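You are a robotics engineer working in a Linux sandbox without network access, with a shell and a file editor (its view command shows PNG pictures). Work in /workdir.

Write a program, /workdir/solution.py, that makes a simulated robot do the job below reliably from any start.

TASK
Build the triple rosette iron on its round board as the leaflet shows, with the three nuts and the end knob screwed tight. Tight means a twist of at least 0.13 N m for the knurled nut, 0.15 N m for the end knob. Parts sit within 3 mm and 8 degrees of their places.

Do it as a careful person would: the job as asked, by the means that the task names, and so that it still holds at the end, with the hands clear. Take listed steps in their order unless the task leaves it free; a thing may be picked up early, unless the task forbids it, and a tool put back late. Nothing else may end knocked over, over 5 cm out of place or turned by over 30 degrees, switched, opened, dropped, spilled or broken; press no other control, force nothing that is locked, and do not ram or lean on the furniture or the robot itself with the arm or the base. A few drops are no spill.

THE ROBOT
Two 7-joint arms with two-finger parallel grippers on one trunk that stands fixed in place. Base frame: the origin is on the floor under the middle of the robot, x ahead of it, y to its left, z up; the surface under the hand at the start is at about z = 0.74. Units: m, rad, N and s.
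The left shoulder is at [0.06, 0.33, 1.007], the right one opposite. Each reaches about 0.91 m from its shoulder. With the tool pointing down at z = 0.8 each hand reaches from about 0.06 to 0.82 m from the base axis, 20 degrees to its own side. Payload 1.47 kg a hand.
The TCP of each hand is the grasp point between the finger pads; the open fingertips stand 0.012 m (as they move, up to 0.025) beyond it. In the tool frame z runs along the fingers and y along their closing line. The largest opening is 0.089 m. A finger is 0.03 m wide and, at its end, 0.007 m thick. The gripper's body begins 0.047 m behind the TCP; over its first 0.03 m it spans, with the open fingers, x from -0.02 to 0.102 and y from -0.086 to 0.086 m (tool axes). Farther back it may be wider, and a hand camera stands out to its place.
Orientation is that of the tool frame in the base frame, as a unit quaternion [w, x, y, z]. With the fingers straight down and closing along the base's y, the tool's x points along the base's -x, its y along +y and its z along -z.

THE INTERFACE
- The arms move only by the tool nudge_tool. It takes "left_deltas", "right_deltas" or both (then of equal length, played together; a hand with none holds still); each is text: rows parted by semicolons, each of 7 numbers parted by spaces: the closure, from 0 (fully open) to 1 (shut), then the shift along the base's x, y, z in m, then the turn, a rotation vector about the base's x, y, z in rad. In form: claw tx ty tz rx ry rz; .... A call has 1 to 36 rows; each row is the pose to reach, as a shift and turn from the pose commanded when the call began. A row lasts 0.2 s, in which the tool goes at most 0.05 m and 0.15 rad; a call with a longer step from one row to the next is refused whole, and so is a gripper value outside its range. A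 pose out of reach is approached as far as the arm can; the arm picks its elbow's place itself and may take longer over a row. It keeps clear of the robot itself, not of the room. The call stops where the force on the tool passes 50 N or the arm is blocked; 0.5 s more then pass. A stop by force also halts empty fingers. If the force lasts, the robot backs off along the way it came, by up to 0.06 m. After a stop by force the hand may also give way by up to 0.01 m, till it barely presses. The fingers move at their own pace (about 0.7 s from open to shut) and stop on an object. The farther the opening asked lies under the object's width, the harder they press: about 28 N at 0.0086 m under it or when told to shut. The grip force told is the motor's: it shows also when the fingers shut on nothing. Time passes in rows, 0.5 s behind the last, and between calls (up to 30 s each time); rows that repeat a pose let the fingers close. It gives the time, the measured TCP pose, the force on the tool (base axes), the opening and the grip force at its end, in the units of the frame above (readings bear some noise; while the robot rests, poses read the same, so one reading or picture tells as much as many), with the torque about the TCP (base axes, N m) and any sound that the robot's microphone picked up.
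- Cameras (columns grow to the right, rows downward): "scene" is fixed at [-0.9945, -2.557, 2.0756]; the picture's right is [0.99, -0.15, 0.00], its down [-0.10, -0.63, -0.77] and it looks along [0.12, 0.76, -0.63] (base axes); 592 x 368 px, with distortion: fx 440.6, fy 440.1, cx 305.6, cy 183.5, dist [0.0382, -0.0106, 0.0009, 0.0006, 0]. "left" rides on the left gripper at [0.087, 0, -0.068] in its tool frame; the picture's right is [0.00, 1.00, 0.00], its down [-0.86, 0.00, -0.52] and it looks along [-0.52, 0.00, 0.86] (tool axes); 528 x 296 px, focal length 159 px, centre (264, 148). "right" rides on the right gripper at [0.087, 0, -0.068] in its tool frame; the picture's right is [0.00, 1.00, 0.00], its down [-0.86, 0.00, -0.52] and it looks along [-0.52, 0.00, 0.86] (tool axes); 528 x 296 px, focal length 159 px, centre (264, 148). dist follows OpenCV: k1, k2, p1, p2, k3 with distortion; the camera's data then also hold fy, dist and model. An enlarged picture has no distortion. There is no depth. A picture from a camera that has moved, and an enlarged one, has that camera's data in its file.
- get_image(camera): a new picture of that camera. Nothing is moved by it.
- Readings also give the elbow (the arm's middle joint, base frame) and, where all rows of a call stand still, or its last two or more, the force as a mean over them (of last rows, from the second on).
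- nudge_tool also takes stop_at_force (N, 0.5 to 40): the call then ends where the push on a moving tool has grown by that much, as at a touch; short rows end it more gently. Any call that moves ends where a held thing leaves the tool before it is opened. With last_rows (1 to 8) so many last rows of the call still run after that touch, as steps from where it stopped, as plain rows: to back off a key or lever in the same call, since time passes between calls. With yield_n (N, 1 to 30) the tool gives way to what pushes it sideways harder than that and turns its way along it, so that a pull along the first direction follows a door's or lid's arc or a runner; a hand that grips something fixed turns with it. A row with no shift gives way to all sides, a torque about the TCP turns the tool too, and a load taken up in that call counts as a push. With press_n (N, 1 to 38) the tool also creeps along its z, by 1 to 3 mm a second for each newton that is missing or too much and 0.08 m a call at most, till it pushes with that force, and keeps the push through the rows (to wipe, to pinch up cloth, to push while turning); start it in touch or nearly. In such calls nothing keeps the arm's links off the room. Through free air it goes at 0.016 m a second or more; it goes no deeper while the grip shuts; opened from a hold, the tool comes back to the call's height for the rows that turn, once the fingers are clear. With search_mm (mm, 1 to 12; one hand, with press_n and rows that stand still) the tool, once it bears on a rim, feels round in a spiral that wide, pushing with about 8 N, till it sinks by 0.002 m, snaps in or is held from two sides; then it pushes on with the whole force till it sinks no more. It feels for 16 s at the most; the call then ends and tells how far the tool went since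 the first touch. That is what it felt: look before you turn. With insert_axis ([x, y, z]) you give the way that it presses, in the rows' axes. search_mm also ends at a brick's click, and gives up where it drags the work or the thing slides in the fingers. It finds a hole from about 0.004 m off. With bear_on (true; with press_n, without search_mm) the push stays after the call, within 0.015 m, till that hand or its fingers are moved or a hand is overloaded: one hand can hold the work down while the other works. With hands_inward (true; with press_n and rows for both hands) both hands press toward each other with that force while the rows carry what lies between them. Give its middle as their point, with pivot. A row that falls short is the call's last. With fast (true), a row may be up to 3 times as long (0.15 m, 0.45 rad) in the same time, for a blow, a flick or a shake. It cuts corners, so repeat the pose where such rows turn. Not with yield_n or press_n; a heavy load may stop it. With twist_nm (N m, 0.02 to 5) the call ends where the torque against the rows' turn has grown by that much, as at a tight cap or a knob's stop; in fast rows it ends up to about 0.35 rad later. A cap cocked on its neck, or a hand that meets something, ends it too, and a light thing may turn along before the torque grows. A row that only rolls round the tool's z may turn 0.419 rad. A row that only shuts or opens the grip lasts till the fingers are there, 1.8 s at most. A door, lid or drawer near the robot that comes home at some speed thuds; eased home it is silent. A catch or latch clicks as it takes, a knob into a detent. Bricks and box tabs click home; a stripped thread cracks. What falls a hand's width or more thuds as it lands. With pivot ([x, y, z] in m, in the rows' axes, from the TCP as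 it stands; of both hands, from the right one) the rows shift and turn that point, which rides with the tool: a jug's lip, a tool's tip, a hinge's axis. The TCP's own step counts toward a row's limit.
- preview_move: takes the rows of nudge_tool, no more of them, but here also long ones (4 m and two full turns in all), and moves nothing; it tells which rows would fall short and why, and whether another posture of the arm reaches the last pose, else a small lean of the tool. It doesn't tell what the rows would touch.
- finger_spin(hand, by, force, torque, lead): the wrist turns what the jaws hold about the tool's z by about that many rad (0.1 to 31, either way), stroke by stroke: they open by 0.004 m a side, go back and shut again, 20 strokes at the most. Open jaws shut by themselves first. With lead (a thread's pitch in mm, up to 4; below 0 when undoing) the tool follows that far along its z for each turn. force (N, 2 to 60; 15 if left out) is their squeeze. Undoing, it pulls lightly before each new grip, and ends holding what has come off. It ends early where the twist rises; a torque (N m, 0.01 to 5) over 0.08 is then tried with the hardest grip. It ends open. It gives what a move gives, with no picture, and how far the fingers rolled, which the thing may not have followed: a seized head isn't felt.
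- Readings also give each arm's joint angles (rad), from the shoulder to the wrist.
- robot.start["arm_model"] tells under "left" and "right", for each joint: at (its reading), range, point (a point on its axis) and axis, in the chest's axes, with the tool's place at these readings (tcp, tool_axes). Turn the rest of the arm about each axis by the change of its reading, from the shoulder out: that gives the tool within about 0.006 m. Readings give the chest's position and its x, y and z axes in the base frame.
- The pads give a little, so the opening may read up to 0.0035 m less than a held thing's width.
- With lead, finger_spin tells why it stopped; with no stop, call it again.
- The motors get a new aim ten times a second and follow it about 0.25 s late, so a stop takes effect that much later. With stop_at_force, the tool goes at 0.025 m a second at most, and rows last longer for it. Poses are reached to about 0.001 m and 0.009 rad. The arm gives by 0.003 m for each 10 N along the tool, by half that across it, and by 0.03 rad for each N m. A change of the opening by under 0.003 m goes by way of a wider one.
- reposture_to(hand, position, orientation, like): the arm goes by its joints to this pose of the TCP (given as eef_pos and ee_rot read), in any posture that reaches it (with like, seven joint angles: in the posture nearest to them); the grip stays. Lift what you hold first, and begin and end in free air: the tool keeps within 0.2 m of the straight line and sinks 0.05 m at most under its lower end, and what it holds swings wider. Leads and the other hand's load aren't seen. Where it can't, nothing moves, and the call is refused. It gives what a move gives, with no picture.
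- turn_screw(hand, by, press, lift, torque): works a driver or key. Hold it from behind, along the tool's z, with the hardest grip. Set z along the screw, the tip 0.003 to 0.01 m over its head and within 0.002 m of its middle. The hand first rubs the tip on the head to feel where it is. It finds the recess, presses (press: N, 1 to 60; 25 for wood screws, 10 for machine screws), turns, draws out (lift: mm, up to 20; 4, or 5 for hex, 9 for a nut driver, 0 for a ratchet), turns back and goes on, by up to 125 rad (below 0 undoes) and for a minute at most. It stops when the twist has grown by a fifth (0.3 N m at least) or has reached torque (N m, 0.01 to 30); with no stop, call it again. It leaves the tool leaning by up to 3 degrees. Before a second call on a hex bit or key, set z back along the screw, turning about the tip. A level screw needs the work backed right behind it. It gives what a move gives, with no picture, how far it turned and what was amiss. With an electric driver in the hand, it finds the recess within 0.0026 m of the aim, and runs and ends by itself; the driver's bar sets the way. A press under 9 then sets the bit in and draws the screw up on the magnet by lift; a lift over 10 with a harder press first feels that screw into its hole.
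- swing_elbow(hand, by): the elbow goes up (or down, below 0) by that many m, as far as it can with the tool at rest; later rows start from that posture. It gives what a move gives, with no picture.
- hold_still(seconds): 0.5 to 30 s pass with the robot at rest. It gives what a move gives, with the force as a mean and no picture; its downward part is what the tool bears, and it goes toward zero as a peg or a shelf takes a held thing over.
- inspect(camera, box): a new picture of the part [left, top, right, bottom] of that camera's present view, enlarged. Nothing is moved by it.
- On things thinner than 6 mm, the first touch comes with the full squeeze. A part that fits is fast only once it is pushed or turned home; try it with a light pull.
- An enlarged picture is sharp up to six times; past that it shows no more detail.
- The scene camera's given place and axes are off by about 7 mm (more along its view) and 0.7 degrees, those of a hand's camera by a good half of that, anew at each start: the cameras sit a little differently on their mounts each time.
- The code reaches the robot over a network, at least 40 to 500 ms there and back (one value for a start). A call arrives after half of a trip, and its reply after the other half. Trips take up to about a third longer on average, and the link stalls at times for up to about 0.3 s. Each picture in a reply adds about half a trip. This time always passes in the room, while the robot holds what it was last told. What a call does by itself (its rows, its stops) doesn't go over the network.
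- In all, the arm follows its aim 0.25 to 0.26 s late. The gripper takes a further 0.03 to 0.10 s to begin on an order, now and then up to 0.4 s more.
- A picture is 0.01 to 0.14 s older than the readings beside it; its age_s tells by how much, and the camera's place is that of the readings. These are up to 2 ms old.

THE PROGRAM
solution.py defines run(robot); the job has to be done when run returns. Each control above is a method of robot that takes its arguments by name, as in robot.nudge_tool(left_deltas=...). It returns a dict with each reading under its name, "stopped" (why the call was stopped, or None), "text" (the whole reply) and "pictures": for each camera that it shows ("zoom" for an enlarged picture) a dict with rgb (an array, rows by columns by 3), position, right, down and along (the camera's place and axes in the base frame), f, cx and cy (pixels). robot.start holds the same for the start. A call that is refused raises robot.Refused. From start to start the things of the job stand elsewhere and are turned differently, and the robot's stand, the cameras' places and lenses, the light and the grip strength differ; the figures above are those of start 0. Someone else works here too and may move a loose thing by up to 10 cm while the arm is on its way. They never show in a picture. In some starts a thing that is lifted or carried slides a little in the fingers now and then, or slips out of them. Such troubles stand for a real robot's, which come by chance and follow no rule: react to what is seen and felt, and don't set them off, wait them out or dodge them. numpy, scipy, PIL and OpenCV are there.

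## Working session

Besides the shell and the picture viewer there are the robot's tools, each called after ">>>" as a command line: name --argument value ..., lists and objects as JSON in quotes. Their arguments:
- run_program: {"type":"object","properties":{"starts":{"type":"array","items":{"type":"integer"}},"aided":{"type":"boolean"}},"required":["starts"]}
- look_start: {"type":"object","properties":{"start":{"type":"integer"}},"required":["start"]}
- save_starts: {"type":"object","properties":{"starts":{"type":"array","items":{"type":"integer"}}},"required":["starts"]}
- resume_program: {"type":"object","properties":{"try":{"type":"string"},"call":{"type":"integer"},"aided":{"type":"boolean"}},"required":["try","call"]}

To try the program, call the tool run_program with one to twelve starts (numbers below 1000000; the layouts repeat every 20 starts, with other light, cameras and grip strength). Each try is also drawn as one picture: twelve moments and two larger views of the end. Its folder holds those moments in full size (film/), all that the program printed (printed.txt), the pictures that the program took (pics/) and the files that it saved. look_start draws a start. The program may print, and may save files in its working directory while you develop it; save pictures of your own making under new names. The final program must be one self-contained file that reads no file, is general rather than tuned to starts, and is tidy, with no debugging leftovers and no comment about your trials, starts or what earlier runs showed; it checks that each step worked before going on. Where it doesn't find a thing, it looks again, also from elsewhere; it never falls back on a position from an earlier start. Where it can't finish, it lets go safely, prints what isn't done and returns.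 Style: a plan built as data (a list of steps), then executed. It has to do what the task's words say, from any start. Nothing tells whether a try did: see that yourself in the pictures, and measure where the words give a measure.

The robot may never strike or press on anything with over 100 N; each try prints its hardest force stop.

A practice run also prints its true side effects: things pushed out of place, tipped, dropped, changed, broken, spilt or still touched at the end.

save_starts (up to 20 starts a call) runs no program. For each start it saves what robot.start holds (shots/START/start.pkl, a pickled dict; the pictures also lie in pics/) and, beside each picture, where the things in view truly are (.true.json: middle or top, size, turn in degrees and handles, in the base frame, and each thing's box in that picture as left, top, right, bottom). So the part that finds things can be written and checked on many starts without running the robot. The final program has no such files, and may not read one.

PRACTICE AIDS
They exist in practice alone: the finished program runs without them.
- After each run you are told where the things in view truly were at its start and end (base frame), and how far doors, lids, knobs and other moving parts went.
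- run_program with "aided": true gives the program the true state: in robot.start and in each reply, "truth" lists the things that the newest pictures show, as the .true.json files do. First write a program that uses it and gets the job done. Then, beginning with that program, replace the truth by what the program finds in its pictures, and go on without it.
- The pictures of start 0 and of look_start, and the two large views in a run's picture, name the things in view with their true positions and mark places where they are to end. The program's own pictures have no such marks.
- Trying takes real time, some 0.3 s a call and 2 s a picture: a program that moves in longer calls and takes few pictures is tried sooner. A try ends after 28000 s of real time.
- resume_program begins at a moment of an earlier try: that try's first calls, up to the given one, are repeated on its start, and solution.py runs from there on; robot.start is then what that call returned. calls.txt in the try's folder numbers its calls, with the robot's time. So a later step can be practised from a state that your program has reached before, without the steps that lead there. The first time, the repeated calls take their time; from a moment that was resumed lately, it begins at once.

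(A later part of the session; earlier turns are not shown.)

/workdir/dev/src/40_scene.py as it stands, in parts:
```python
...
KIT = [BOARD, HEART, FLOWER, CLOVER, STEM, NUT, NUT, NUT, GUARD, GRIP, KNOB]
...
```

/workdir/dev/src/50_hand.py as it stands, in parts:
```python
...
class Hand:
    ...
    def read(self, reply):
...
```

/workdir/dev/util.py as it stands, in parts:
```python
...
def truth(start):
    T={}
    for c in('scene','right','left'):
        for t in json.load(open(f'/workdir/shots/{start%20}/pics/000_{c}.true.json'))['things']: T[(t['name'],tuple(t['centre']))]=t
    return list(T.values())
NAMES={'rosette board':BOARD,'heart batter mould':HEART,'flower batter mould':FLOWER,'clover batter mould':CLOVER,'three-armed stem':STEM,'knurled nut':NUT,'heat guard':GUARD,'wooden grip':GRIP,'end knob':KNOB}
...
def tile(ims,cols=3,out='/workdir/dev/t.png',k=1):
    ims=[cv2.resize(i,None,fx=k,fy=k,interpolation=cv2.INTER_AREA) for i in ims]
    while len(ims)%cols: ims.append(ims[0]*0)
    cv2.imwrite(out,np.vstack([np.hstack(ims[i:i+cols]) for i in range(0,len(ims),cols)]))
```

>>> run_program --starts '[100,101,102,103,104,105,106,107,108,109]'

```text
start 100: the program ran to its end; ended at 89 s after 47 calls; force stops 0; side effects: none; picture: runs/022_start100/film.png
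truly, at the start (base frame, m): rosette board middle [0.582, 0.015, 0.754], turned -92.0 degrees; heart batter mould middle [0.614, 0.228, 0.759], turned 84.0 degrees; flower batter mould middle [0.561, 0.31, 0.759], turned -113.0 degrees; clover batter mould middle [0.491, 0.181, 0.759], turned 151.0 degrees; three-armed stem middle [0.62, -0.174, 0.812], turned -102.0 degrees; heat guard middle [0.625, -0.334, 0.747], turned 54.0 degrees; wooden grip middle [0.409, -0.039, 0.78], turned 14.0 degrees; knurled nut middle [0.599, 0.151, 0.747], turned 21.0 degrees; knurled nut middle [0.411, 0.037, 0.747], turned 20.0 degrees; knurled nut middle [0.483, -0.294, 0.747], turned 3.0 degrees; end knob middle [0.433, -0.241, 0.75], turned -153.0 degrees; piston rod middle [0.555, -0.408, 0.798], turned 90.0 degrees; pump spring middle [0.635, -0.41, 0.762], turned 90.0 degrees; thumb nut middle [0.53, 0.505, 0.75], turned 90.0 degrees
truly, at the end (base frame, m): rosette board middle [0.582, 0.015, 0.754], turned -92.0 degrees; heart batter mould middle [0.614, 0.228, 0.759], turned 84.0 degrees; flower batter mould middle [0.561, 0.31, 0.759], turned -113.0 degrees; clover batter mould middle [0.491, 0.181, 0.759], turned 151.0 degrees; three-armed stem middle [0.62, -0.174, 0.812], turned -102.0 degrees; heat guard middle [0.625, -0.334, 0.747], turned 54.0 degrees; wooden grip middle [0.409, -0.039, 0.78], turned 14.0 degrees; knurled nut middle [0.599, 0.151, 0.747], turned 21.0 degrees; knurled nut middle [0.411, 0.037, 0.747], turned 20.0 degrees; knurled nut middle [0.483, -0.294, 0.747], turned 3.0 degrees; end knob middle [0.433, -0.241, 0.75], turned -153.0 degrees; rosette iron leaflet middle [0.869, -0.018, 0.873], turned -86.0 degrees; guide bush middle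 [0.42, -0.59, 0.751], turned 90.0 degrees; pump spring middle [0.635, -0.41, 0.762], turned 90.0 degrees; piston rod middle [0.555, -0.408, 0.798], turned 90.0 degrees; pump lid middle [0.535, -0.53, 0.751], turned -90.0 degrees

start 101: the program ran to its end; ended at 125 s after 71 calls; force stops 0; side effects: none; picture: runs/022_start101/film.png
truly, at the start (base frame, m): rosette board middle [0.615, -0.171, 0.754], turned 37.0 degrees; heart batter mould middle [0.707, 0.019, 0.759], turned -91.0 degrees; flower batter mould middle [0.479, 0.071, 0.759], turned 172.0 degrees; clover batter mould middle [0.685, 0.149, 0.759], turned 71.0 degrees; three-armed stem middle [0.753, -0.451, 0.812], turned 100.0 degrees; heat guard middle [0.513, -0.392, 0.747], turned -178.0 degrees; wooden grip middle [0.442, -0.34, 0.78], turned 100.0 degrees; knurled nut middle [0.566, 0.131, 0.747], turned -21.0 degrees; knurled nut middle [0.44, -0.138, 0.747], turned 62.0 degrees; knurled nut middle [0.654, -0.436, 0.747], turned 84.0 degrees; end knob middle [0.606, -0.401, 0.75], turned 10.0 degrees; piston rod middle [0.605, -0.558, 0.798], turned 90.0 degrees; pump spring middle [0.685, -0.56, 0.762], turned 90.0 degrees
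truly, at the end (base frame, m): rosette board middle [0.615, -0.171, 0.754], turned 37.0 degrees; heart batter mould middle [0.707, 0.019, 0.759], turned -91.0 degrees; flower batter mould middle [0.479, 0.071, 0.759], turned 172.0 degrees; clover batter mould middle [0.685, 0.149, 0.759], turned 71.0 degrees; three-armed stem middle [0.753, -0.451, 0.812], turned 100.0 degrees; heat guard middle [0.513, -0.392, 0.747], turned -178.0 degrees; wooden grip middle [0.442, -0.34, 0.78], turned 100.0 degrees; knurled nut middle [0.566, 0.131, 0.747], turned -21.0 degrees; knurled nut middle [0.44, -0.138, 0.747], turned 62.0 degrees; knurled nut middle [0.654, -0.436, 0.747], turned 84.0 degrees; end knob middle [0.606, -0.401, 0.75], turned 10.0 degrees; rosette iron leaflet middle [0.944, -0.14, 0.873], turned -83.0 degrees; piston rod middle [0.605, -0.558, 0.798], turned 90.0 degrees

start 102: the program ran to its end; ended at 90 s after 47 calls; force stops 0; side effects: none; picture: runs/022_start102/film.png
truly, at the start (base frame, m): rosette board middle [0.541, -0.019, 0.754], turned -84.0 degrees; heart batter mould middle [0.339, 0.149, 0.759], turned -79.0 degrees; flower batter mould middle [0.448, 0.144, 0.759], turned -43.0 degrees; clover batter mould middle [0.461, 0.268, 0.759], turned -24.0 degrees; three-armed stem middle [0.593, -0.217, 0.812], turned -78.0 degrees; heat guard middle [0.362, -0.192, 0.747], turned -81.0 degrees; wooden grip middle [0.584, -0.385, 0.78], turned -134.0 degrees; knurled nut middle [0.278, -0.076, 0.747], turned 79.0 degrees; knurled nut middle [0.382, -0.041, 0.747], turned 96.0 degrees; knurled nut middle [0.477, -0.164, 0.747], turned -37.0 degrees; end knob middle [0.408, -0.391, 0.75], turned 178.0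 degrees; piston rod middle [0.455, -0.458, 0.798], turned 90.0 degrees; pump spring middle [0.535, -0.46, 0.762], turned 90.0 degrees; pump lid middle [0.435, -0.58, 0.751], turned -90.0 degrees; pump body middle [0.545, -0.58, 0.806], turned -90.0 degrees; guide bush middle [0.32, -0.64, 0.751], turned 90.0 degrees
truly, at the end (base frame, m): rosette board middle [0.541, -0.019, 0.754], turned -84.0 degrees; heart batter mould middle [0.339, 0.149, 0.759], turned -79.0 degrees; flower batter mould middle [0.448, 0.144, 0.759], turned -43.0 degrees; clover batter mould middle [0.461, 0.268, 0.759], turned -24.0 degrees; three-armed stem middle [0.593, -0.217, 0.812], turned -78.0 degrees; heat guard middle [0.362, -0.192, 0.747], turned -81.0 degrees; wooden grip middle [0.584, -0.385, 0.78], turned -134.0 degrees; knurled nut middle [0.278, -0.076, 0.747], turned 79.0 degrees; knurled nut middle [0.382, -0.041, 0.747], turned 96.0 degrees; knurled nut middle [0.477, -0.164, 0.747], turned -37.0 degrees; end knob middle [0.408, -0.391, 0.75], turned 178.0 degrees; rosette iron leaflet middle [0.783, -0.097, 0.873], turned -90.0 degrees; piston rod middle [0.455, -0.458, 0.798], turned 90.0 degrees; guide bush middle [0.32, -0.64, 0.751], turned 90.0 degrees; pump lid middle [0.435, -0.58, 0.751], turned -90.0 degrees; pump spring middle [0.535, -0.46, 0.762], turned 90.0 degrees

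start 103: the program ran to its end; ended at 93 s after 47 calls; force stops 0; side effects: none; picture: runs/022_start103/film.png
truly, at the start (base frame, m): rosette board middle [0.604, -0.023, 0.754], turned 103.0 degrees; heart batter mould middle [0.509, 0.234, 0.759], turned -109.0 degrees; flower batter mould middle [0.619, 0.248, 0.759], turned 115.0 degrees; clover batter mould middle [0.782, 0.182, 0.759], turned -69.0 degrees; three-armed stem middle [0.53, -0.351, 0.812], turned -90.0 degrees; heat guard middle [0.413, -0.055, 0.747], turned -50.0 degrees; wooden grip middle [0.508, -0.23, 0.78], turned 82.0 degrees; knurled nut middle [0.429, 0.206, 0.747], turned -18.0 degrees; knurled nut middle [0.427, 0.097, 0.747], turned 12.0 degrees; knurled nut middle [0.597, -0.255, 0.747], turned -70.0 degrees; end knob middle [0.699, -0.233, 0.75], turned -57.0 degrees; piston rod middle [0.555, -0.458, 0.798], turned 90.0 degrees; thumb nut middle [0.53, 0.455, 0.75], turned 90.0 degrees; end bush middle [0.6, 0.455, 0.745], turned 101.0 degrees
truly, at the end (base frame, m): rosette board middle [0.604, -0.023, 0.754], turned 103.0 degrees; heart batter mould middle [0.509, 0.234, 0.759], turned -109.0 degrees; flower batter mould middle [0.619, 0.248, 0.759], turned 115.0 degrees; clover batter mould middle [0.782, 0.182, 0.759], turned -69.0 degrees; three-armed stem middle [0.53, -0.351, 0.812], turned -90.0 degrees; heat guard middle [0.413, -0.055, 0.747], turned -50.0 degrees; wooden grip middle [0.508, -0.23, 0.78], turned 82.0 degrees; knurled nut middle [0.429, 0.206, 0.747], turned -18.0 degrees; knurled nut middle [0.427, 0.097, 0.747], turned 12.0 degrees; knurled nut middle [0.597, -0.255, 0.747], turned -70.0 degrees; end knob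 middle [0.699, -0.233, 0.75], turned -57.0 degrees; rosette iron leaflet middle [0.849, -0.113, 0.873], turned -92.0 degrees; guide bush middle [0.42, -0.64, 0.751], turned 90.0 degrees; piston rod middle [0.555, -0.458, 0.798], turned 90.0 degrees; pump spring middle [0.635, -0.46, 0.762], turned 90.0 degrees; pump lid middle [0.535, -0.58, 0.751], turned -90.0 degrees

start 104: the program ran to its end; ended at 98 s after 47 calls; force stops 0; side effects: none; picture: runs/022_start104/film.png
truly, at the start (base frame, m): rosette board middle [0.545, 0.104, 0.754], turned -97.0 degrees; heart batter mould middle [0.7, 0.344, 0.759], turned -38.0 degrees; flower batter mould middle [0.435, 0.32, 0.759], turned 28.0 degrees; clover batter mould middle [0.56, 0.307, 0.759], turned 104.0 degrees; three-armed stem middle [0.623, -0.091, 0.812], turned 24.0 degrees; heat guard middle [0.414, -0.35, 0.747], turned -25.0 degrees; wooden grip middle [0.392, -0.038, 0.78], turned -107.0 degrees; knurled nut middle [0.336, 0.054, 0.747], turned -107.0 degrees; knurled nut middle [0.363, 0.132, 0.747], turned 119.0 degrees; knurled nut middle [0.452, -0.065, 0.747], turned 51.0 degrees; end knob middle [0.481, -0.29, 0.75], turned -166.0 degrees; piston rod middle [0.505, -0.358, 0.798], turned 90.0 degrees; pump spring middle [0.585, -0.36, 0.762], turned 90.0 degrees; pump lid middle [0.485, -0.48, 0.751], turned -90.0 degrees; pump body middle [0.595, -0.48, 0.806], turned -90.0 degrees
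truly, at the end (base frame, m): rosette board middle [0.545, 0.104, 0.754], turned -97.0 degrees; heart batter mould middle [0.7, 0.344, 0.759], turned -38.0 degrees; flower batter mould middle [0.435, 0.32, 0.759], turned 28.0 degrees; clover batter mould middle [0.56, 0.307, 0.759], turned 104.0 degrees; three-armed stem middle [0.623, -0.091, 0.812], turned 24.0 degrees; heat guard middle [0.414, -0.35, 0.747], turned -25.0 degrees; wooden grip middle [0.392, -0.038, 0.78], turned -107.0 degrees; knurled nut middle [0.336, 0.054, 0.747], turned -107.0 degrees; knurled nut middle [0.363, 0.132, 0.747], turned 119.0 degrees; knurled nut middle [0.452, -0.065, 0.747], turned 51.0 degrees; end knob middle [0.481, -0.29, 0.75], turned -166.0 degrees; rosette iron leaflet middle [0.832, -0.002, 0.873], turned -88.0 degrees; guide bush middle [0.37, -0.54, 0.751], turned 90.0 degrees; pump lid middle [0.485, -0.48, 0.751], turned -90.0 degrees; piston rod middle [0.505, -0.358, 0.798], turned 90.0 degrees

start 105: the program ran to its end; ended at 91 s after 48 calls; force stops 0; side effects: none; picture: runs/022_start105/film.png
truly, at the start (base frame, m): rosette board middle [0.59, -0.107, 0.754], turned -91.0 degrees; heart batter mould middle [0.337, 0.005, 0.759], turned 6.0 degrees; flower batter mould middle [0.38, 0.12, 0.759], turned -126.0 degrees; clover batter mould middle [0.502, 0.085, 0.759], turned -108.0 degrees; three-armed stem middle [0.508, -0.333, 0.812], turned 95.0 degrees; heat guard middle [0.633, -0.318, 0.747], turned -1.0 degrees; wooden grip middle [0.393, -0.347, 0.78], turned -109.0 degrees; knurled nut middle [0.342, -0.059, 0.747], turned 127.0 degrees; knurled nut middle [0.459, -0.201, 0.747], turned 62.0 degrees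; knurled nut middle [0.405, -0.109, 0.747], turned -12.0 degrees; end knob middle [0.399, -0.293, 0.75], turned 26.0 degrees; piston rod middle [0.505, -0.508, 0.798], turned 90.0 degrees; pump spring middle [0.585, -0.51, 0.762], turned 90.0 degrees; pump lid middle [0.485, -0.63, 0.751], turned -90.0 degrees; pump body middle [0.595, -0.63, 0.806], turned -90.0 degrees; guide bush middle [0.37, -0.69, 0.751], turned 90.0 degrees
truly, at the end (base frame, m): rosette board middle [0.59, -0.107, 0.754], turned -91.0 degrees; heart batter mould middle [0.337, 0.005, 0.759], turned 6.0 degrees; flower batter mould middle [0.38, 0.12, 0.759], turned -126.0 degrees; clover batter mould middle [0.502, 0.085, 0.759], turned -108.0 degrees; three-armed stem middle [0.508, -0.333, 0.812], turned 95.0 degrees; heat guard middle [0.633, -0.318, 0.747], turned -1.0 degrees; wooden grip middle [0.393, -0.347, 0.78], turned -109.0 degrees; knurled nut middle [0.342, -0.059, 0.747], turned 127.0 degrees; knurled nut middle [0.459, -0.201, 0.747], turned 62.0 degrees; knurled nut middle [0.405, -0.109, 0.747], turned -12.0 degrees; end knob middle [0.399, -0.293, 0.75], turned 26.0 degrees; rosette iron leaflet middle [0.842, -0.106, 0.873], turned -101.0 degrees; piston rod middle [0.505, -0.508, 0.798], turned 90.0 degrees; pump spring middle [0.585, -0.51, 0.762], turned 90.0 degrees; guide bush middle [0.37, -0.69, 0.751], turned 90.0 degrees; pump lid middle [0.485, -0.63, 0.751], turned -90.0 degrees

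start 106: the program ran to its end; ended at 98 s after 47 calls; force stops 0; side effects: none; picture: runs/022_start106/film.png
truly, at the start (base frame, m): rosette board middle [0.605, 0.037, 0.754], turned -90.0 degrees; heart batter mould middle [0.751, 0.305, 0.759], turned -97.0 degrees; flower batter mould middle [0.502, 0.199, 0.759], turned 2.0 degrees; clover batter mould middle [0.623, 0.213, 0.759], turned -78.0 degrees; three-armed stem middle [0.676, -0.26, 0.812], turned 7.0 degrees; heat guard middle [0.54, -0.145, 0.747], turned 38.0 degrees; wooden grip middle [0.464, -0.133, 0.78], turned 19.0 degrees; knurled nut middle [0.418, 0.111, 0.747], turned -82.0 degrees; knurled nut middle [0.442, 0.0, 0.747], turned 68.0 degrees; knurled nut middle [0.387, -0.05, 0.747], turned 51.0 degrees; end knob middle [0.507, -0.265, 0.75], turned -68.0 degrees; piston rod middle [0.555, -0.408, 0.798], turned 90.0 degrees; pump spring middle [0.635, -0.41, 0.762], turned 90.0 degrees
truly, at the end (base frame, m): rosette board middle [0.605, 0.037, 0.754], turned -90.0 degrees; heart batter mould middle [0.751, 0.305, 0.759], turned -97.0 degrees; flower batter mould middle [0.502, 0.199, 0.759], turned 2.0 degrees; clover batter mould middle [0.623, 0.213, 0.759], turned -78.0 degrees; three-armed stem middle [0.676, -0.26, 0.812], turned 7.0 degrees; heat guard middle [0.54, -0.145, 0.747], turned 38.0 degrees; wooden grip middle [0.464, -0.133, 0.78], turned 19.0 degrees; knurled nut middle [0.418, 0.111, 0.747], turned -82.0 degrees; knurled nut middle [0.442, 0.0, 0.747], turned 68.0 degrees; knurled nut middle [0.387, -0.05, 0.747], turned 51.0 degrees; end knob middle [0.507, -0.265, 0.75], turned -68.0 degrees; rosette iron leaflet middle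 [0.893, -0.044, 0.873], turned -95.0 degrees; guide bush middle [0.42, -0.59, 0.751], turned 90.0 degrees; pump lid middle [0.535, -0.53, 0.751], turned -90.0 degrees; piston rod middle [0.555, -0.408, 0.798], turned 90.0 degrees; pump spring middle [0.635, -0.41, 0.762], turned 90.0 degrees

start 107: the program ran to its end; ended at 100 s after 48 calls; force stops 0; side effects: none; picture: runs/022_start107/film.png
truly, at the start (base frame, m): rosette board middle [0.454, -0.071, 0.754], turned 69.0 degrees; heart batter mould middle [0.625, 0.167, 0.759], turned -108.0 degrees; flower batter mould middle [0.513, 0.128, 0.759], turned 65.0 degrees; clover batter mould middle [0.332, 0.18, 0.759], turned -159.0 degrees; three-armed stem middle [0.477, -0.343, 0.812], turned 125.0 degrees; heat guard middle [0.311, -0.25, 0.747], turned -148.0 degrees; wooden grip middle [0.318, -0.415, 0.78], turned 170.0 degrees; knurled nut middle [0.269, 0.0, 0.747], turned -16.0 degrees; knurled nut middle [0.295, -0.081, 0.747], turned 74.0 degrees; knurled nut middle [0.263, -0.125, 0.747], turned 93.0 degrees; end knob middle [0.322, -0.332, 0.75], turned 104.0 degrees; piston rod middle [0.405, -0.508, 0.798], turned 90.0 degrees; pump spring middle [0.485, -0.51, 0.762], turned 90.0 degrees; pump body middle [0.495, -0.63, 0.806], turned -90.0 degrees; pump lid middle [0.385, -0.63, 0.751], turned -90.0 degrees; guide bush middle [0.27, -0.69, 0.751], turned 90.0 degrees
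truly, at the end (base frame, m): rosette board middle [0.454, -0.071, 0.754], turned 69.0 degrees; heart batter mould middle [0.625, 0.167, 0.759], turned -108.0 degrees; flower batter mould middle [0.513, 0.128, 0.759], turned 65.0 degrees; clover batter mould middle [0.332, 0.18, 0.759], turned -159.0 degrees; three-armed stem middle [0.477, -0.343, 0.812], turned 125.0 degrees; heat guard middle [0.311, -0.25, 0.747], turned -148.0 degrees; wooden grip middle [0.318, -0.415, 0.78], turned 170.0 degrees; knurled nut middle [0.269, 0.0, 0.747], turned -16.0 degrees; knurled nut middle [0.295, -0.081, 0.747], turned 74.0 degrees; knurled nut middle [0.263, -0.125, 0.747], turned 93.0 degrees; end knob middle [0.322, -0.332, 0.75], turned 104.0 degrees; rosette iron leaflet middle [0.749, -0.144, 0.873], turned -87.0 degrees; piston rod middle [0.405, -0.508, 0.798], turned 90.0 degrees; pump spring middle [0.485, -0.51, 0.762], turned 90.0 degrees; pump lid middle [0.385, -0.63, 0.751], turned -90.0 degrees; guide bush middle [0.27, -0.69, 0.751], turned 90.0 degrees

start 108: the program ran to its end; ended at 113 s after 70 calls; force stops 0; side effects: none; picture: runs/022_start108/film.png
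truly, at the start (base frame, m): rosette board middle [0.603, -0.104, 0.754], turned -87.0 degrees; heart batter mould middle [0.444, 0.133, 0.759], turned 132.0 degrees; flower batter mould middle [0.588, 0.205, 0.759], turned 18.0 degrees; clover batter mould middle [0.717, 0.068, 0.759], turned 111.0 degrees; three-armed stem middle [0.678, -0.29, 0.812], turned -90.0 degrees; heat guard middle [0.389, -0.122, 0.747], turned 150.0 degrees; wooden grip middle [0.494, -0.307, 0.78], turned -118.0 degrees; knurled nut middle [0.654, 0.152, 0.747], turned -135.0 degrees; knurled nut middle [0.486, 0.046, 0.747], turned -65.0 degrees; knurled nut middle [0.443, -0.336, 0.747], turned 31.0 degrees; end knob middle [0.456, -0.386, 0.75], turned -108.0 degrees; piston rod middle [0.555, -0.508, 0.798], turned 90.0 degrees
truly, at the end (base frame, m): rosette board middle [0.603, -0.104, 0.754], turned -87.0 degrees; heart batter mould middle [0.444, 0.133, 0.759], turned 132.0 degrees; flower batter mould middle [0.588, 0.205, 0.759], turned 18.0 degrees; clover batter mould middle [0.717, 0.068, 0.759], turned 111.0 degrees; three-armed stem middle [0.678, -0.29, 0.812], turned -90.0 degrees; heat guard middle [0.389, -0.122, 0.747], turned 150.0 degrees; wooden grip middle [0.494, -0.307, 0.78], turned -118.0 degrees; knurled nut middle [0.654, 0.152, 0.747], turned -135.0 degrees; knurled nut middle [0.486, 0.046, 0.747], turned -65.0 degrees; knurled nut middle [0.443, -0.336, 0.747], turned 31.0 degrees; end knob middle [0.456, -0.386, 0.75], turned -108.0 degrees; rosette iron leaflet middle [0.897, -0.006, 0.873], turned -94.0 degrees; piston rod middle [0.555, -0.508, 0.798], turned 90.0 degrees; pump spring middle [0.635, -0.51, 0.762], turned 90.0 degrees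; guide bush middle [0.42, -0.69, 0.751], turned 90.0 degrees

start 109: the program ran to its end; ended at 98 s after 47 calls; force stops 0; side effects: none; picture: runs/022_start109/film.png
truly, at the start (base frame, m): rosette board middle [0.59, 0.024, 0.754], turned -102.0 degrees; heart batter mould middle [0.599, 0.211, 0.759], turned 64.0 degrees; flower batter mould middle [0.777, 0.282, 0.759], turned -148.0 degrees; clover batter mould middle [0.498, 0.225, 0.759], turned 147.0 degrees; three-armed stem middle [0.412, -0.171, 0.812], turned -89.0 degrees; heat guard middle [0.54, -0.304, 0.747], turned -109.0 degrees; wooden grip middle [0.634, -0.213, 0.78], turned 147.0 degrees; knurled nut middle [0.687, 0.252, 0.747], turned -148.0 degrees; knurled nut middle [0.421, 0.081, 0.747], turned 88.0 degrees; knurled nut middle [0.54, -0.223, 0.747], turned -42.0 degrees; end knob middle [0.594, -0.128, 0.75], turned -109.0 degrees; piston rod middle [0.555, -0.408, 0.798], turned 90.0 degrees; pump spring middle [0.635, -0.41, 0.762], turned 90.0 degrees; thumb nut middle [0.53, 0.505, 0.75], turned 90.0 degrees
truly, at the end (base frame, m): rosette board middle [0.59, 0.024, 0.754], turned -102.0 degrees; heart batter mould middle [0.599, 0.211, 0.759], turned 64.0 degrees; flower batter mould middle [0.777, 0.282, 0.759], turned -148.0 degrees; clover batter mould middle [0.498, 0.225, 0.759], turned 147.0 degrees; three-armed stem middle [0.412, -0.171, 0.812], turned -89.0 degrees; heat guard middle [0.54, -0.304, 0.747], turned -109.0 degrees; wooden grip middle [0.634, -0.213, 0.78], turned 147.0 degrees; knurled nut middle [0.687, 0.252, 0.747], turned -148.0 degrees; knurled nut middle [0.421, 0.081, 0.747], turned 88.0 degrees; knurled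 nut middle [0.54, -0.223, 0.747], turned -42.0 degrees; end knob middle [0.594, -0.128, 0.75], turned -109.0 degrees; rosette iron leaflet middle [0.844, -0.103, 0.873], turned -86.0 degrees; guide bush middle [0.42, -0.59, 0.751], turned 90.0 degrees; pump spring middle [0.635, -0.41, 0.762], turned 90.0 degrees; piston rod middle [0.555, -0.408, 0.798], turned 90.0 degrees; pump lid middle [0.535, -0.53, 0.751], turned -90.0 degrees
```

```bash
cd /workdir/dev; cat > chk_survey.py <<'E'
from util import *
import pickle,sys
for run in sys.argv[1:]:
    n=int(run.split('start')[1]); f=sorted(glob.glob(run+'/state_*_cal.pkl'))
    if not f: print(n,'no cal'); continue
    d=pickle.load(open(f[0],'rb')); T=truth(n); errs=[]
    for name,pose,_ in d['parts']:
        c=[np.linalg.norm(pose[:2,3]-t['centre'][:2]) for t in T if t['name'] in NAMES and NAMES[t['name']].name==name]
        errs.append(round(1000*min(c)) if c else -1)
    L=open(run+'/log.txt').read().splitlines()
    q=[float(l.split()[-1]) for l in L if 'calibration view' in l]
    print(n,errs,'minq',min(q),[l.split('calibration ')[1][:12] for l in L if 'calibration 1' in l or 'calibration 9' in l or 'calibration 8' in l], 'table',round(d['table'],4),'short',open(run+'/texts.txt').read().count('out of reach'))
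E
python chk_survey.py ../runs/022_*
```

```text
100 [0, 7, 4, 4, 14, 5, 4, 4, 5, 4, 4] minq 0.9756 ['12 0.3224 [ '] table 0.7404 short 0
101 [0, 8, 6, 4, 12, 5, 4, 7, 5, 6, 5] minq 0.9764 ['12 0.2698 [ '] table 0.7402 short 0
102 [0, 4, 5, 4, 15, 6, 3, 4, 4, 3, 3] minq 0.9715 ['12 0.2978 [ '] table 0.7403 short 0
103 [0, 4, 3, 6, 10, 5, 2, 1, 2, 5, 6] minq 0.9775 ['12 0.2944 [ '] table 0.7403 short 0
104 [1, 11, 5, 6, 15, 3, 1, 3, 6, 2, 5] minq 0.9651 ['12 0.3213 [ '] table 0.7402 short 0
105 [1, 4, 2, 2, 11, 3, 3, 3, 3, 3, 3] minq 0.9756 ['12 0.2423 [ '] table 0.74 short 0
106 [0, 5, 4, 4, 14, 3, 3, 4, 3, 3, 2] minq 0.9746 ['12 0.2876 [-'] table 0.7402 short 0
107 [0, 6, 5, 6, 15, 10, 9, 9, 8, 9, 9] minq 0.9781 ['12 0.2598 [ '] table 0.7398 short 0
108 [0, 3, 1, 3, 16, 1, 2, 1, 1, 1, 1] minq 0.9756 ['12 0.3391 [ '] table 0.7402 short 0
109 [1, 7, 3, 5, 11, 4, 5, 1, 2, 1, 1] minq 0.9807 ['12 0.3003 [ '] table 0.7404 short 0
```

>>> run_program --starts '[110,111,112,113,114,115,116,117,118,119]'

```text
start 110: the program ran to its end; ended at 94 s after 47 calls; force stops 0; side effects: none; picture: runs/023_start110/film.png
truly, at the start (base frame, m): rosette board middle [0.602, -0.035, 0.754], turned -69.0 degrees; heart batter mould middle [0.424, 0.155, 0.759], turned 170.0 degrees; flower batter mould middle [0.602, 0.235, 0.759], turned -160.0 degrees; clover batter mould middle [0.845, 0.182, 0.759], turned 35.0 degrees; three-armed stem middle [0.66, -0.256, 0.812], turned -85.0 degrees; heat guard middle [0.478, -0.235, 0.747], turned 42.0 degrees; wooden grip middle [0.526, -0.312, 0.78], turned 153.0 degrees; knurled nut middle [0.587, 0.139, 0.747], turned 160.0 degrees; knurled nut middle [0.401, -0.003, 0.747], turned 71.0 degrees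; knurled nut middle [0.41, -0.232, 0.747], turned 91.0 degrees; end knob middle [0.427, -0.102, 0.75], turned -22.0 degrees; piston rod middle [0.555, -0.458, 0.798], turned 90.0 degrees; thumb nut middle [0.53, 0.455, 0.75], turned 90.0 degrees
truly, at the end (base frame, m): rosette board middle [0.602, -0.035, 0.754], turned -69.0 degrees; heart batter mould middle [0.424, 0.155, 0.759], turned 170.0 degrees; flower batter mould middle [0.602, 0.235, 0.759], turned -160.0 degrees; clover batter mould middle [0.845, 0.182, 0.759], turned 35.0 degrees; three-armed stem middle [0.66, -0.256, 0.812], turned -85.0 degrees; heat guard middle [0.478, -0.235, 0.747], turned 42.0 degrees; wooden grip middle [0.526, -0.312, 0.78], turned 153.0 degrees; knurled nut middle [0.587, 0.139, 0.747], turned 160.0 degrees; knurled nut middle [0.401, -0.003, 0.747], turned 71.0 degrees; knurled nut middle [0.41, -0.232, 0.747], turned 91.0 degrees; end knob middle [0.427, -0.102, 0.75], turned -22.0 degrees; rosette iron leaflet middle [0.855, -0.124, 0.873], turned -92.0 degrees; guide bush middle [0.42, -0.64, 0.751], turned 90.0 degrees; pump spring middle [0.635, -0.46, 0.762], turned 90.0 degrees; piston rod middle [0.555, -0.458, 0.798], turned 90.0 degrees; pump lid middle [0.535, -0.58, 0.751], turned -90.0 degrees

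start 111: the program ran to its end; ended at 86 s after 47 calls; force stops 0; side effects: none; picture: runs/023_start111/film.png
truly, at the start (base frame, m): rosette board middle [0.496, -0.022, 0.754], turned -80.0 degrees; heart batter mould middle [0.289, 0.092, 0.759], turned -167.0 degrees; flower batter mould middle [0.676, 0.273, 0.759], turned -76.0 degrees; clover batter mould middle [0.389, 0.21, 0.759], turned -99.0 degrees; three-armed stem middle [0.502, -0.237, 0.812], turned -92.0 degrees; heat guard middle [0.382, -0.288, 0.747], turned 157.0 degrees; wooden grip middle [0.361, -0.186, 0.78], turned -164.0 degrees; knurled nut middle [0.571, 0.241, 0.747], turned -27.0 degrees; knurled nut middle [0.331, -0.118, 0.747], turned 55.0 degrees; knurled nut middle [0.347, -0.359, 0.747], turned -30.0 degrees; end knob middle [0.559, -0.41, 0.75], turned -154.0 degrees; piston rod middle [0.455, -0.458, 0.798], turned 90.0 degrees; pump spring middle [0.535, -0.46, 0.762], turned 90.0 degrees; pump body middle [0.545, -0.58, 0.806], turned -90.0 degrees; pump lid middle [0.435, -0.58, 0.751], turned -90.0 degrees; rosette iron leaflet middle [0.777, -0.039, 0.873], turned -103.0 degrees
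truly, at the end (base frame, m): rosette board middle [0.496, -0.022, 0.754], turned -80.0 degrees; heart batter mould middle [0.289, 0.092, 0.759], turned -167.0 degrees; flower batter mould middle [0.676, 0.273, 0.759], turned -76.0 degrees; clover batter mould middle [0.389, 0.21, 0.759], turned -99.0 degrees; three-armed stem middle [0.502, -0.237, 0.812], turned -92.0 degrees; heat guard middle [0.382, -0.288, 0.747], turned 157.0 degrees; wooden grip middle [0.361, -0.186, 0.78], turned -164.0 degrees; knurled nut middle [0.571, 0.241, 0.747], turned -27.0 degrees; knurled nut middle [0.331, -0.118, 0.747], turned 55.0 degrees; knurled nut middle [0.347, -0.359, 0.747], turned -30.0 degrees; end knob middle [0.559, -0.41, 0.75], turned -154.0 degrees; rosette iron leaflet middle [0.777, -0.039, 0.873], turned -103.0 degrees; piston rod middle [0.455, -0.458, 0.798], turned 90.0 degrees; guide bush middle [0.32, -0.64, 0.751], turned 90.0 degrees; pump lid middle [0.435, -0.58, 0.751], turned -90.0 degrees; pump spring middle [0.535, -0.46, 0.762], turned 90.0 degrees

start 112: the program ran to its end; ended at 100 s after 47 calls; force stops 0; side effects: none; picture: runs/023_start112/film.png
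truly, at the start (base frame, m): rosette board middle [0.511, 0.069, 0.754], turned -89.0 degrees; heart batter mould middle [0.5, 0.236, 0.759], turned 53.0 degrees; flower batter mould middle [0.381, 0.301, 0.759], turned 14.0 degrees; clover batter mould middle [0.554, 0.349, 0.759], turned -54.0 degrees; three-armed stem middle [0.584, -0.166, 0.812], turned -61.0 degrees; heat guard middle [0.354, -0.206, 0.747], turned 55.0 degrees; wooden grip middle [0.478, -0.186, 0.78], turned 171.0 degrees; knurled nut middle [0.38, 0.192, 0.747], turned -175.0 degrees; knurled nut middle [0.314, 0.042, 0.747], turned 71.0 degrees; knurled nut middle [0.349, -0.143, 0.747], turned -75.0 degrees; end knob middle [0.422, -0.296, 0.75], turned -173.0 degrees; piston rod middle [0.455, -0.358, 0.798], turned 90.0 degrees; pump spring middle [0.535, -0.36, 0.762], turned 90.0 degrees; rosette iron leaflet middle [0.799, 0.179, 0.873], turned -94.0 degrees; pump body middle [0.545, -0.48, 0.806], turned -90.0 degrees; pump lid middle [0.435, -0.48, 0.751], turned -90.0 degrees
truly, at the end (base frame, m): rosette board middle [0.511, 0.069, 0.754], turned -89.0 degrees; heart batter mould middle [0.5, 0.236, 0.759], turned 53.0 degrees; flower batter mould middle [0.381, 0.301, 0.759], turned 14.0 degrees; clover batter mould middle [0.554, 0.349, 0.759], turned -54.0 degrees; three-armed stem middle [0.584, -0.166, 0.812], turned -61.0 degrees; heat guard middle [0.354, -0.206, 0.747], turned 55.0 degrees; wooden grip middle [0.478, -0.186, 0.78], turned 171.0 degrees; knurled nut middle [0.38, 0.192, 0.747], turned -175.0 degrees; knurled nut middle [0.314, 0.042, 0.747], turned 71.0 degrees; knurled nut middle [0.349, -0.143, 0.747], turned -75.0 degrees; end knob middle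 [0.422, -0.296, 0.75], turned -173.0 degrees; rosette iron leaflet middle [0.799, 0.179, 0.873], turned -94.0 degrees; guide bush middle [0.32, -0.54, 0.751], turned 90.0 degrees; pump lid middle [0.435, -0.48, 0.751], turned -90.0 degrees; piston rod middle [0.455, -0.358, 0.798], turned 90.0 degrees; pump body middle [0.545, -0.48, 0.806], turned -90.0 degrees

start 113: the program ran to its end; ended at 93 s after 47 calls; force stops 0; side effects: none; picture: runs/023_start113/film.png
truly, at the start (base frame, m): rosette board middle [0.511, -0.065, 0.754], turned -73.0 degrees; heart batter mould middle [0.446, 0.151, 0.759], turned -82.0 degrees; flower batter mould middle [0.569, 0.122, 0.759], turned -36.0 degrees; clover batter mould middle [0.309, 0.08, 0.759], turned 138.0 degrees; three-armed stem middle [0.569, -0.285, 0.812], turned -70.0 degrees; heat guard middle [0.31, -0.014, 0.747], turned -154.0 degrees; wooden grip middle [0.426, -0.301, 0.78], turned -13.0 degrees; knurled nut middle [0.374, 0.22, 0.747], turned 59.0 degrees; knurled nut middle [0.349, -0.128, 0.747], turned 76.0 degrees; knurled nut middle [0.421, -0.392, 0.747], turned -67.0 degrees; end knob middle [0.37, -0.266, 0.75], turned -110.0 degrees; piston rod middle [0.455, -0.508, 0.798], turned 90.0 degrees; pump spring middle [0.535, -0.51, 0.762], turned 90.0 degrees; pump body middle [0.545, -0.63, 0.806], turned -90.0 degrees; pump lid middle [0.435, -0.63, 0.751], turned -90.0 degrees
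truly, at the end (base frame, m): rosette board middle [0.511, -0.065, 0.754], turned -73.0 degrees; heart batter mould middle [0.446, 0.151, 0.759], turned -82.0 degrees; flower batter mould middle [0.569, 0.122, 0.759], turned -36.0 degrees; clover batter mould middle [0.309, 0.08, 0.759], turned 138.0 degrees; three-armed stem middle [0.569, -0.285, 0.812], turned -70.0 degrees; heat guard middle [0.31, -0.014, 0.747], turned -154.0 degrees; wooden grip middle [0.426, -0.301, 0.78], turned -13.0 degrees; knurled nut middle [0.374, 0.22, 0.747], turned 59.0 degrees; knurled nut middle [0.349, -0.128, 0.747], turned 76.0 degrees; knurled nut middle [0.421, -0.392, 0.747], turned -67.0 degrees; end knob middle [0.37, -0.266, 0.75], turned -110.0 degrees; rosette iron leaflet middle [0.801, -0.014, 0.873], turned -94.0 degrees; piston rod middle [0.455, -0.508, 0.798], turned 90.0 degrees; guide bush middle [0.32, -0.69, 0.751], turned 90.0 degrees; pump lid middle [0.435, -0.63, 0.751], turned -90.0 degrees; pump spring middle [0.535, -0.51, 0.762], turned 90.0 degrees

start 114: the program ran to its end; ended at 86 s after 47 calls; force stops 0; side effects: none; picture: runs/023_start114/film.png
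truly, at the start (base frame, m): rosette board middle [0.523, -0.025, 0.754], turned -74.0 degrees; heart batter mould middle [0.34, 0.196, 0.759], turned 127.0 degrees; flower batter mould middle [0.553, 0.172, 0.759], turned -172.0 degrees; clover batter mould middle [0.465, 0.197, 0.759], turned 37.0 degrees; three-armed stem middle [0.614, -0.263, 0.812], turned -59.0 degrees; heat guard middle [0.399, -0.195, 0.747], turned -100.0 degrees; wooden grip middle [0.488, -0.191, 0.78], turned -65.0 degrees; knurled nut middle [0.308, -0.024, 0.747], turned -162.0 degrees; knurled nut middle [0.348, 0.049, 0.747], turned -116.0 degrees; knurled nut middle [0.405, -0.295, 0.747], turned 77.0 degrees; end knob middle [0.327, -0.354, 0.75], turned -56.0 degrees; rosette iron leaflet middle [0.765, 0.086, 0.873], turned -92.0 degrees; piston rod middle [0.455, -0.458, 0.798], turned 90.0 degrees; pump spring middle [0.535, -0.46, 0.762], turned 90.0 degrees; thumb nut middle [0.43, 0.455, 0.75], turned 90.0 degrees
truly, at the end (base frame, m): rosette board middle [0.523, -0.025, 0.754], turned -74.0 degrees; heart batter mould middle [0.34, 0.196, 0.759], turned 127.0 degrees; flower batter mould middle [0.553, 0.172, 0.759], turned -172.0 degrees; clover batter mould middle [0.465, 0.197, 0.759], turned 37.0 degrees; three-armed stem middle [0.614, -0.263, 0.812], turned -59.0 degrees; heat guard middle [0.399, -0.195, 0.747], turned -100.0 degrees; wooden grip middle [0.488, -0.191, 0.78], turned -65.0 degrees; knurled nut middle [0.308, -0.024, 0.747], turned -162.0 degrees; knurled nut middle [0.348, 0.049, 0.747], turned -116.0 degrees; knurled nut middle [0.405, -0.295, 0.747], turned 77.0 degrees; end knob middle [0.327, -0.354, 0.75], turned -56.0 degrees;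 rosette iron leaflet middle [0.765, 0.086, 0.873], turned -92.0 degrees; piston rod middle [0.455, -0.458, 0.798], turned 90.0 degrees; guide bush middle [0.32, -0.64, 0.751], turned 90.0 degrees; pump lid middle [0.435, -0.58, 0.751], turned -90.0 degrees; pump spring middle [0.535, -0.46, 0.762], turned 90.0 degrees

start 115: the program ran to its end; ended at 96 s after 48 calls; force stops 0; side effects: none; picture: runs/023_start115/film.png
truly, at the start (base frame, m): rosette board middle [0.466, -0.087, 0.754], turned -72.0 degrees; heart batter mould middle [0.269, -0.012, 0.759], turned -80.0 degrees; flower batter mould middle [0.343, 0.095, 0.759], turned 122.0 degrees; clover batter mould middle [0.506, 0.173, 0.759], turned -48.0 degrees; three-armed stem middle [0.485, -0.355, 0.812], turned -172.0 degrees; heat guard middle [0.389, -0.256, 0.747], turned -5.0 degrees; wooden grip middle [0.362, -0.411, 0.78], turned 86.0 degrees; knurled nut middle [0.416, 0.117, 0.747], turned -113.0 degrees; knurled nut middle [0.308, -0.153, 0.747], turned 95.0 degrees; knurled nut middle [0.263, -0.102, 0.747], turned 48.0 degrees; end knob middle [0.297, -0.399, 0.75], turned 59.0 degrees; piston rod middle [0.405, -0.508, 0.798], turned 90.0 degrees; pump spring middle [0.485, -0.51, 0.762], turned 90.0 degrees; pump body middle [0.495, -0.63, 0.806], turned -90.0 degrees; pump lid middle [0.385, -0.63, 0.751], turned -90.0 degrees; rosette iron leaflet middle [0.751, -0.066, 0.873], turned -94.0 degrees
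truly, at the end (base frame, m): rosette board middle [0.466, -0.087, 0.754], turned -72.0 degrees; heart batter mould middle [0.269, -0.012, 0.759], turned -80.0 degrees; flower batter mould middle [0.343, 0.095, 0.759], turned 122.0 degrees; clover batter mould middle [0.506, 0.173, 0.759], turned -48.0 degrees; three-armed stem middle [0.485, -0.355, 0.812], turned -172.0 degrees; heat guard middle [0.389, -0.256, 0.747], turned -5.0 degrees; wooden grip middle [0.362, -0.411, 0.78], turned 86.0 degrees; knurled nut middle [0.416, 0.117, 0.747], turned -113.0 degrees; knurled nut middle [0.308, -0.153, 0.747], turned 95.0 degrees; knurled nut middle [0.263, -0.102, 0.747], turned 48.0 degrees; end knob middle [0.297, -0.399, 0.75], turned 59.0 degrees; rosette iron leaflet middle [0.751, -0.066, 0.873], turned -94.0 degrees; piston rod middle [0.405, -0.508, 0.798], turned 90.0 degrees; pump spring middle [0.485, -0.51, 0.762], turned 90.0 degrees; pump lid middle [0.385, -0.63, 0.751], turned -90.0 degrees; guide bush middle [0.27, -0.69, 0.751], turned 90.0 degrees

start 116: the program ran to its end; ended at 92 s after 48 calls; force stops 0; side effects: none; picture: runs/023_start116/film.png
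truly, at the start (base frame, m): rosette board middle [0.494, -0.126, 0.754], turned -83.0 degrees; heart batter mould middle [0.385, 0.039, 0.759], turned -91.0 degrees; flower batter mould middle [0.642, 0.15, 0.759], turned 98.0 degrees; clover batter mould middle [0.559, 0.076, 0.759], turned -90.0 degrees; three-armed stem middle [0.558, -0.342, 0.812], turned -79.0 degrees; heat guard middle [0.309, -0.251, 0.747], turned -81.0 degrees; wooden grip middle [0.426, -0.282, 0.78], turned -58.0 degrees; knurled nut middle [0.317, -0.075, 0.747], turned 87.0 degrees; knurled nut middle [0.296, -0.142, 0.747], turned 62.0 degrees; knurled nut middle [0.304, -0.357, 0.747], turned 54.0 degrees; end knob middle [0.414, -0.347, 0.75], turned -100.0 degrees; piston rod middle [0.455, -0.558, 0.798], turned 90.0 degrees; pump spring middle [0.535, -0.56, 0.762], turned 90.0 degrees; pump body middle [0.545, -0.68, 0.806], turned -90.0 degrees; pump lid middle [0.435, -0.68, 0.751], turned -90.0 degrees; thumb nut middle [0.43, 0.355, 0.75], turned 90.0 degrees
truly, at the end (base frame, m): rosette board middle [0.494, -0.126, 0.754], turned -83.0 degrees; heart batter mould middle [0.385, 0.039, 0.759], turned -91.0 degrees; flower batter mould middle [0.642, 0.15, 0.759], turned 98.0 degrees; clover batter mould middle [0.559, 0.076, 0.759], turned -90.0 degrees; three-armed stem middle [0.558, -0.342, 0.812], turned -79.0 degrees; heat guard middle [0.309, -0.251, 0.747], turned -81.0 degrees; wooden grip middle [0.426, -0.282, 0.78], turned -58.0 degrees; knurled nut middle [0.317, -0.075, 0.747], turned 87.0 degrees; knurled nut middle [0.304, -0.357, 0.747], turned 54.0 degrees; end knob middle [0.414, -0.347, 0.75], turned -100.0 degrees; rosette iron leaflet middle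 [0.809, -0.167, 0.873], turned -89.0 degrees; piston rod middle [0.455, -0.558, 0.798], turned 90.0 degrees; pump spring middle [0.535, -0.56, 0.762], turned 90.0 degrees; pump lid middle [0.435, -0.68, 0.751], turned -90.0 degrees; guide bush middle [0.32, -0.74, 0.751], turned 90.0 degrees

start 117: the program ran to its end; ended at 90 s after 48 calls; force stops 0; side effects: none; picture: runs/023_start117/film.png
truly, at the start (base frame, m): rosette board middle [0.545, -0.074, 0.754], turned -79.0 degrees; heart batter mould middle [0.548, 0.104, 0.759], turned -84.0 degrees; flower batter mould middle [0.492, 0.206, 0.759], turned -87.0 degrees; clover batter mould middle [0.644, 0.188, 0.759], turned 99.0 degrees; three-armed stem middle [0.637, -0.316, 0.812], turned -102.0 degrees; heat guard middle [0.461, -0.26, 0.747], turned -112.0 degrees; wooden grip middle [0.417, -0.334, 0.78], turned 64.0 degrees; knurled nut middle [0.372, 0.068, 0.747], turned 97.0 degrees; knurled nut middle [0.336, -0.081, 0.747], turned 34.0 degrees; knurled nut middle [0.33, -0.316, 0.747], turned 2.0 degrees; end knob middle [0.581, -0.446, 0.75], turned -34.0 degrees; piston rod middle [0.505, -0.508, 0.798], turned 90.0 degrees; pump spring middle [0.585, -0.51, 0.762], turned 90.0 degrees; pump lid middle [0.485, -0.63, 0.751], turned -90.0 degrees; pump body middle [0.595, -0.63, 0.806], turned -90.0 degrees; guide bush middle [0.37, -0.69, 0.751], turned 90.0 degrees
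truly, at the end (base frame, m): rosette board middle [0.545, -0.074, 0.754], turned -79.0 degrees; heart batter mould middle [0.548, 0.104, 0.759], turned -84.0 degrees; flower batter mould middle [0.492, 0.206, 0.759], turned -87.0 degrees; clover batter mould middle [0.644, 0.188, 0.759], turned 99.0 degrees; three-armed stem middle [0.637, -0.316, 0.812], turned -102.0 degrees; heat guard middle [0.461, -0.26, 0.747], turned -112.0 degrees; wooden grip middle [0.417, -0.334, 0.78], turned 64.0 degrees; knurled nut middle [0.372, 0.068, 0.747], turned 97.0 degrees; knurled nut middle [0.336, -0.081, 0.747], turned 34.0 degrees; knurled nut middle [0.33, -0.316, 0.747], turned 2.0 degrees; end knob middle [0.581, -0.446, 0.75], turned -34.0 degrees; rosette iron leaflet middle [0.847, -0.172, 0.873], turned -100.0 degrees; piston rod middle [0.505, -0.508, 0.798], turned 90.0 degrees; guide bush middle [0.37, -0.69, 0.751], turned 90.0 degrees; pump spring middle [0.585, -0.51, 0.762], turned 90.0 degrees; pump lid middle [0.485, -0.63, 0.751], turned -90.0 degrees

start 118: the program ran to its end; ended at 123 s after 70 calls; force stops 0; side effects: none; picture: runs/023_start118/film.png
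truly, at the start (base frame, m): rosette board middle [0.614, -0.053, 0.754], turned 177.0 degrees; heart batter mould middle [0.712, 0.18, 0.759], turned -130.0 degrees; flower batter mould middle [0.617, 0.149, 0.759], turned -51.0 degrees; clover batter mould middle [0.446, 0.004, 0.759], turned -66.0 degrees; three-armed stem middle [0.643, -0.262, 0.812], turned -156.0 degrees; heat guard middle [0.515, -0.352, 0.747], turned -131.0 degrees; wooden grip middle [0.499, -0.274, 0.78], turned 72.0 degrees; knurled nut middle [0.392, 0.107, 0.747], turned 55.0 degrees; knurled nut middle [0.467, -0.067, 0.747], turned 93.0 degrees; knurled nut middle [0.526, -0.201, 0.747], turned -85.0 degrees; end knob middle [0.418, -0.208, 0.75], turned -151.0 degrees; piston rod middle [0.555, -0.508, 0.798], turned 90.0 degrees
truly, at the end (base frame, m): rosette board middle [0.614, -0.053, 0.754], turned 177.0 degrees; heart batter mould middle [0.712, 0.18, 0.759], turned -130.0 degrees; flower batter mould middle [0.617, 0.149, 0.759], turned -51.0 degrees; clover batter mould middle [0.446, 0.004, 0.759], turned -66.0 degrees; three-armed stem middle [0.643, -0.262, 0.812], turned -156.0 degrees; heat guard middle [0.515, -0.352, 0.747], turned -131.0 degrees; wooden grip middle [0.499, -0.274, 0.78], turned 72.0 degrees; knurled nut middle [0.392, 0.107, 0.747], turned 55.0 degrees; knurled nut middle [0.467, -0.067, 0.747], turned 93.0 degrees; knurled nut middle [0.526, -0.201, 0.747], turned -85.0 degrees; end knob middle [0.418, -0.208, 0.75], turned -151.0 degrees; rosette iron leaflet middle [0.848, -0.147, 0.873], turned -86.0 degrees; piston rod middle [0.555, -0.508, 0.798], turned 90.0 degrees; guide bush middle [0.42, -0.69, 0.751], turned 90.0 degrees

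start 119: the program ran to its end; ended at 91 s after 47 calls; force stops 0; side effects: none; picture: runs/023_start119/film.png
truly, at the start (base frame, m): rosette board middle [0.612, -0.051, 0.754], turned 164.0 degrees; heart batter mould middle [0.382, 0.035, 0.759], turned 78.0 degrees; flower batter mould middle [0.604, 0.224, 0.759], turned -5.0 degrees; clover batter mould middle [0.727, 0.144, 0.759], turned -115.0 degrees; three-armed stem middle [0.473, -0.306, 0.812], turned -94.0 degrees; heat guard middle [0.409, -0.466, 0.747], turned 179.0 degrees; wooden grip middle [0.735, -0.319, 0.78], turned 96.0 degrees; knurled nut middle [0.474, 0.103, 0.747], turned 75.0 degrees; knurled nut middle [0.453, -0.112, 0.747], turned -166.0 degrees; knurled nut middle [0.434, -0.162, 0.747], turned -151.0 degrees; end knob middle [0.628, -0.377, 0.75], turned 92.0 degrees; piston rod middle [0.555, -0.508, 0.798], turned 90.0 degrees
truly, at the end (base frame, m): rosette board middle [0.612, -0.051, 0.754], turned 164.0 degrees; heart batter mould middle [0.382, 0.035, 0.759], turned 78.0 degrees; flower batter mould middle [0.604, 0.224, 0.759], turned -5.0 degrees; clover batter mould middle [0.727, 0.144, 0.759], turned -115.0 degrees; three-armed stem middle [0.473, -0.306, 0.812], turned -94.0 degrees; heat guard middle [0.409, -0.466, 0.747], turned 179.0 degrees; wooden grip middle [0.735, -0.319, 0.78], turned 96.0 degrees; knurled nut middle [0.474, 0.103, 0.747], turned 75.0 degrees; knurled nut middle [0.453, -0.112, 0.747], turned -166.0 degrees; knurled nut middle [0.434, -0.162, 0.747], turned -151.0 degrees; end knob middle [0.628, -0.377, 0.75], turned 92.0 degrees; rosette iron leaflet middle [0.888, 0.019, 0.873], turned -89.0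 degrees; piston rod middle [0.555, -0.508, 0.798], turned 90.0 degrees; guide bush middle [0.42, -0.69, 0.751], turned 90.0 degrees
```

```bash
cd /workdir/dev; python chk_survey.py ../runs/023_*
cat > maps.py <<'E'
from util import *
import pickle,sys
ims=[]
for run in sorted(glob.glob('../runs/02[23]_*')):
    n=int(run.split('start')[1]); d=pickle.load(open(sorted(glob.glob(run+'/state_*_cal.pkl'))[0],'rb'))
    im=np.full((250,330,3),255,np.uint8); P=lambda x,y:(int((0.62-y)*250),int((1.12-x)*250))
    for x,y in d['bare']: cv2.circle(im,P(x,y),1,(200,240,200),-1)
    for x,y,r,t in d['clutter']: cv2.circle(im,P(x,y),1,(int(255*(t-.74)/.3),0,0) if abs(t-.875)>.002 else (0,120,255),-1)
    for name,pose,_ in d['parts']:
        s=[s for s in KIT if s.name==name][0]; cv2.circle(im,P(*pose[:2,3]),int(s.radius*250),(0,0,200),1); cv2.putText(im,name.split()[-1][:2] if 'mould' not in name else name[:2],P(*pose[:2,3]),0,.3,(0,0,0))
    cv2.putText(im,str(n),(3,240),0,.5,(0,0,0)); ims.append(im)
tile(ims,5)
E
python maps.py
```

```text
110 [0, 3, 1, 2, 11, 7, 11, 1, 5, 5, 7] minq 0.9742 ['12 0.2579 [ '] table 0.74 short 0
111 [0, 6, 6, 3, 18, 4, 6, 6, 6, 4, 6] minq 0.9396 ['12 0.3811 [-'] table 0.7406 short 0
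112 [0, 4, 4, 3, 19, 4, 6, 4, 7, 6, 6] minq 0.9756 ['12 0.3182 [ '] table 0.7403 short 0
113 [0, 5, 0, 5, 11, 3, 4, 4, 2, 4, 3] minq 0.9814 ['12 0.2484 [-'] table 0.7401 short 0
114 [0, 5, 7, 6, 13, 2, 1, 5, 1, 0, 1] minq 0.9748 ['12 0.2976 [-'] table 0.7398 short 0
115 [0, 3, 2, 2, 18, 7, 1, 7, 5, 5, 8] minq 0.9529 ['12 0.3715 [-'] table 0.7402 short 0
116 [0, 6, 3, 2, 15, 4, 3, 3, 4, 3, 3] minq 0.979 ['12 0.2942 [ '] table 0.74 short 0
117 [0, 8, 5, 7, 9, 4, 6, 4, 5, 5, 5] minq 0.9727 ['12 0.297 [-5'] table 0.7402 short 0
118 [1, 4, 4, 2, 11, 1, 3, 3, 1, 2, 3] minq 0.969 ['12 0.3136 [-'] table 0.7401 short 0
119 [0, 4, 7, 11, 17, 6, 5, 6, 5, 6, 6] minq 0.9761 ['12 0.2786 [ '] table 0.7405 short 0
```

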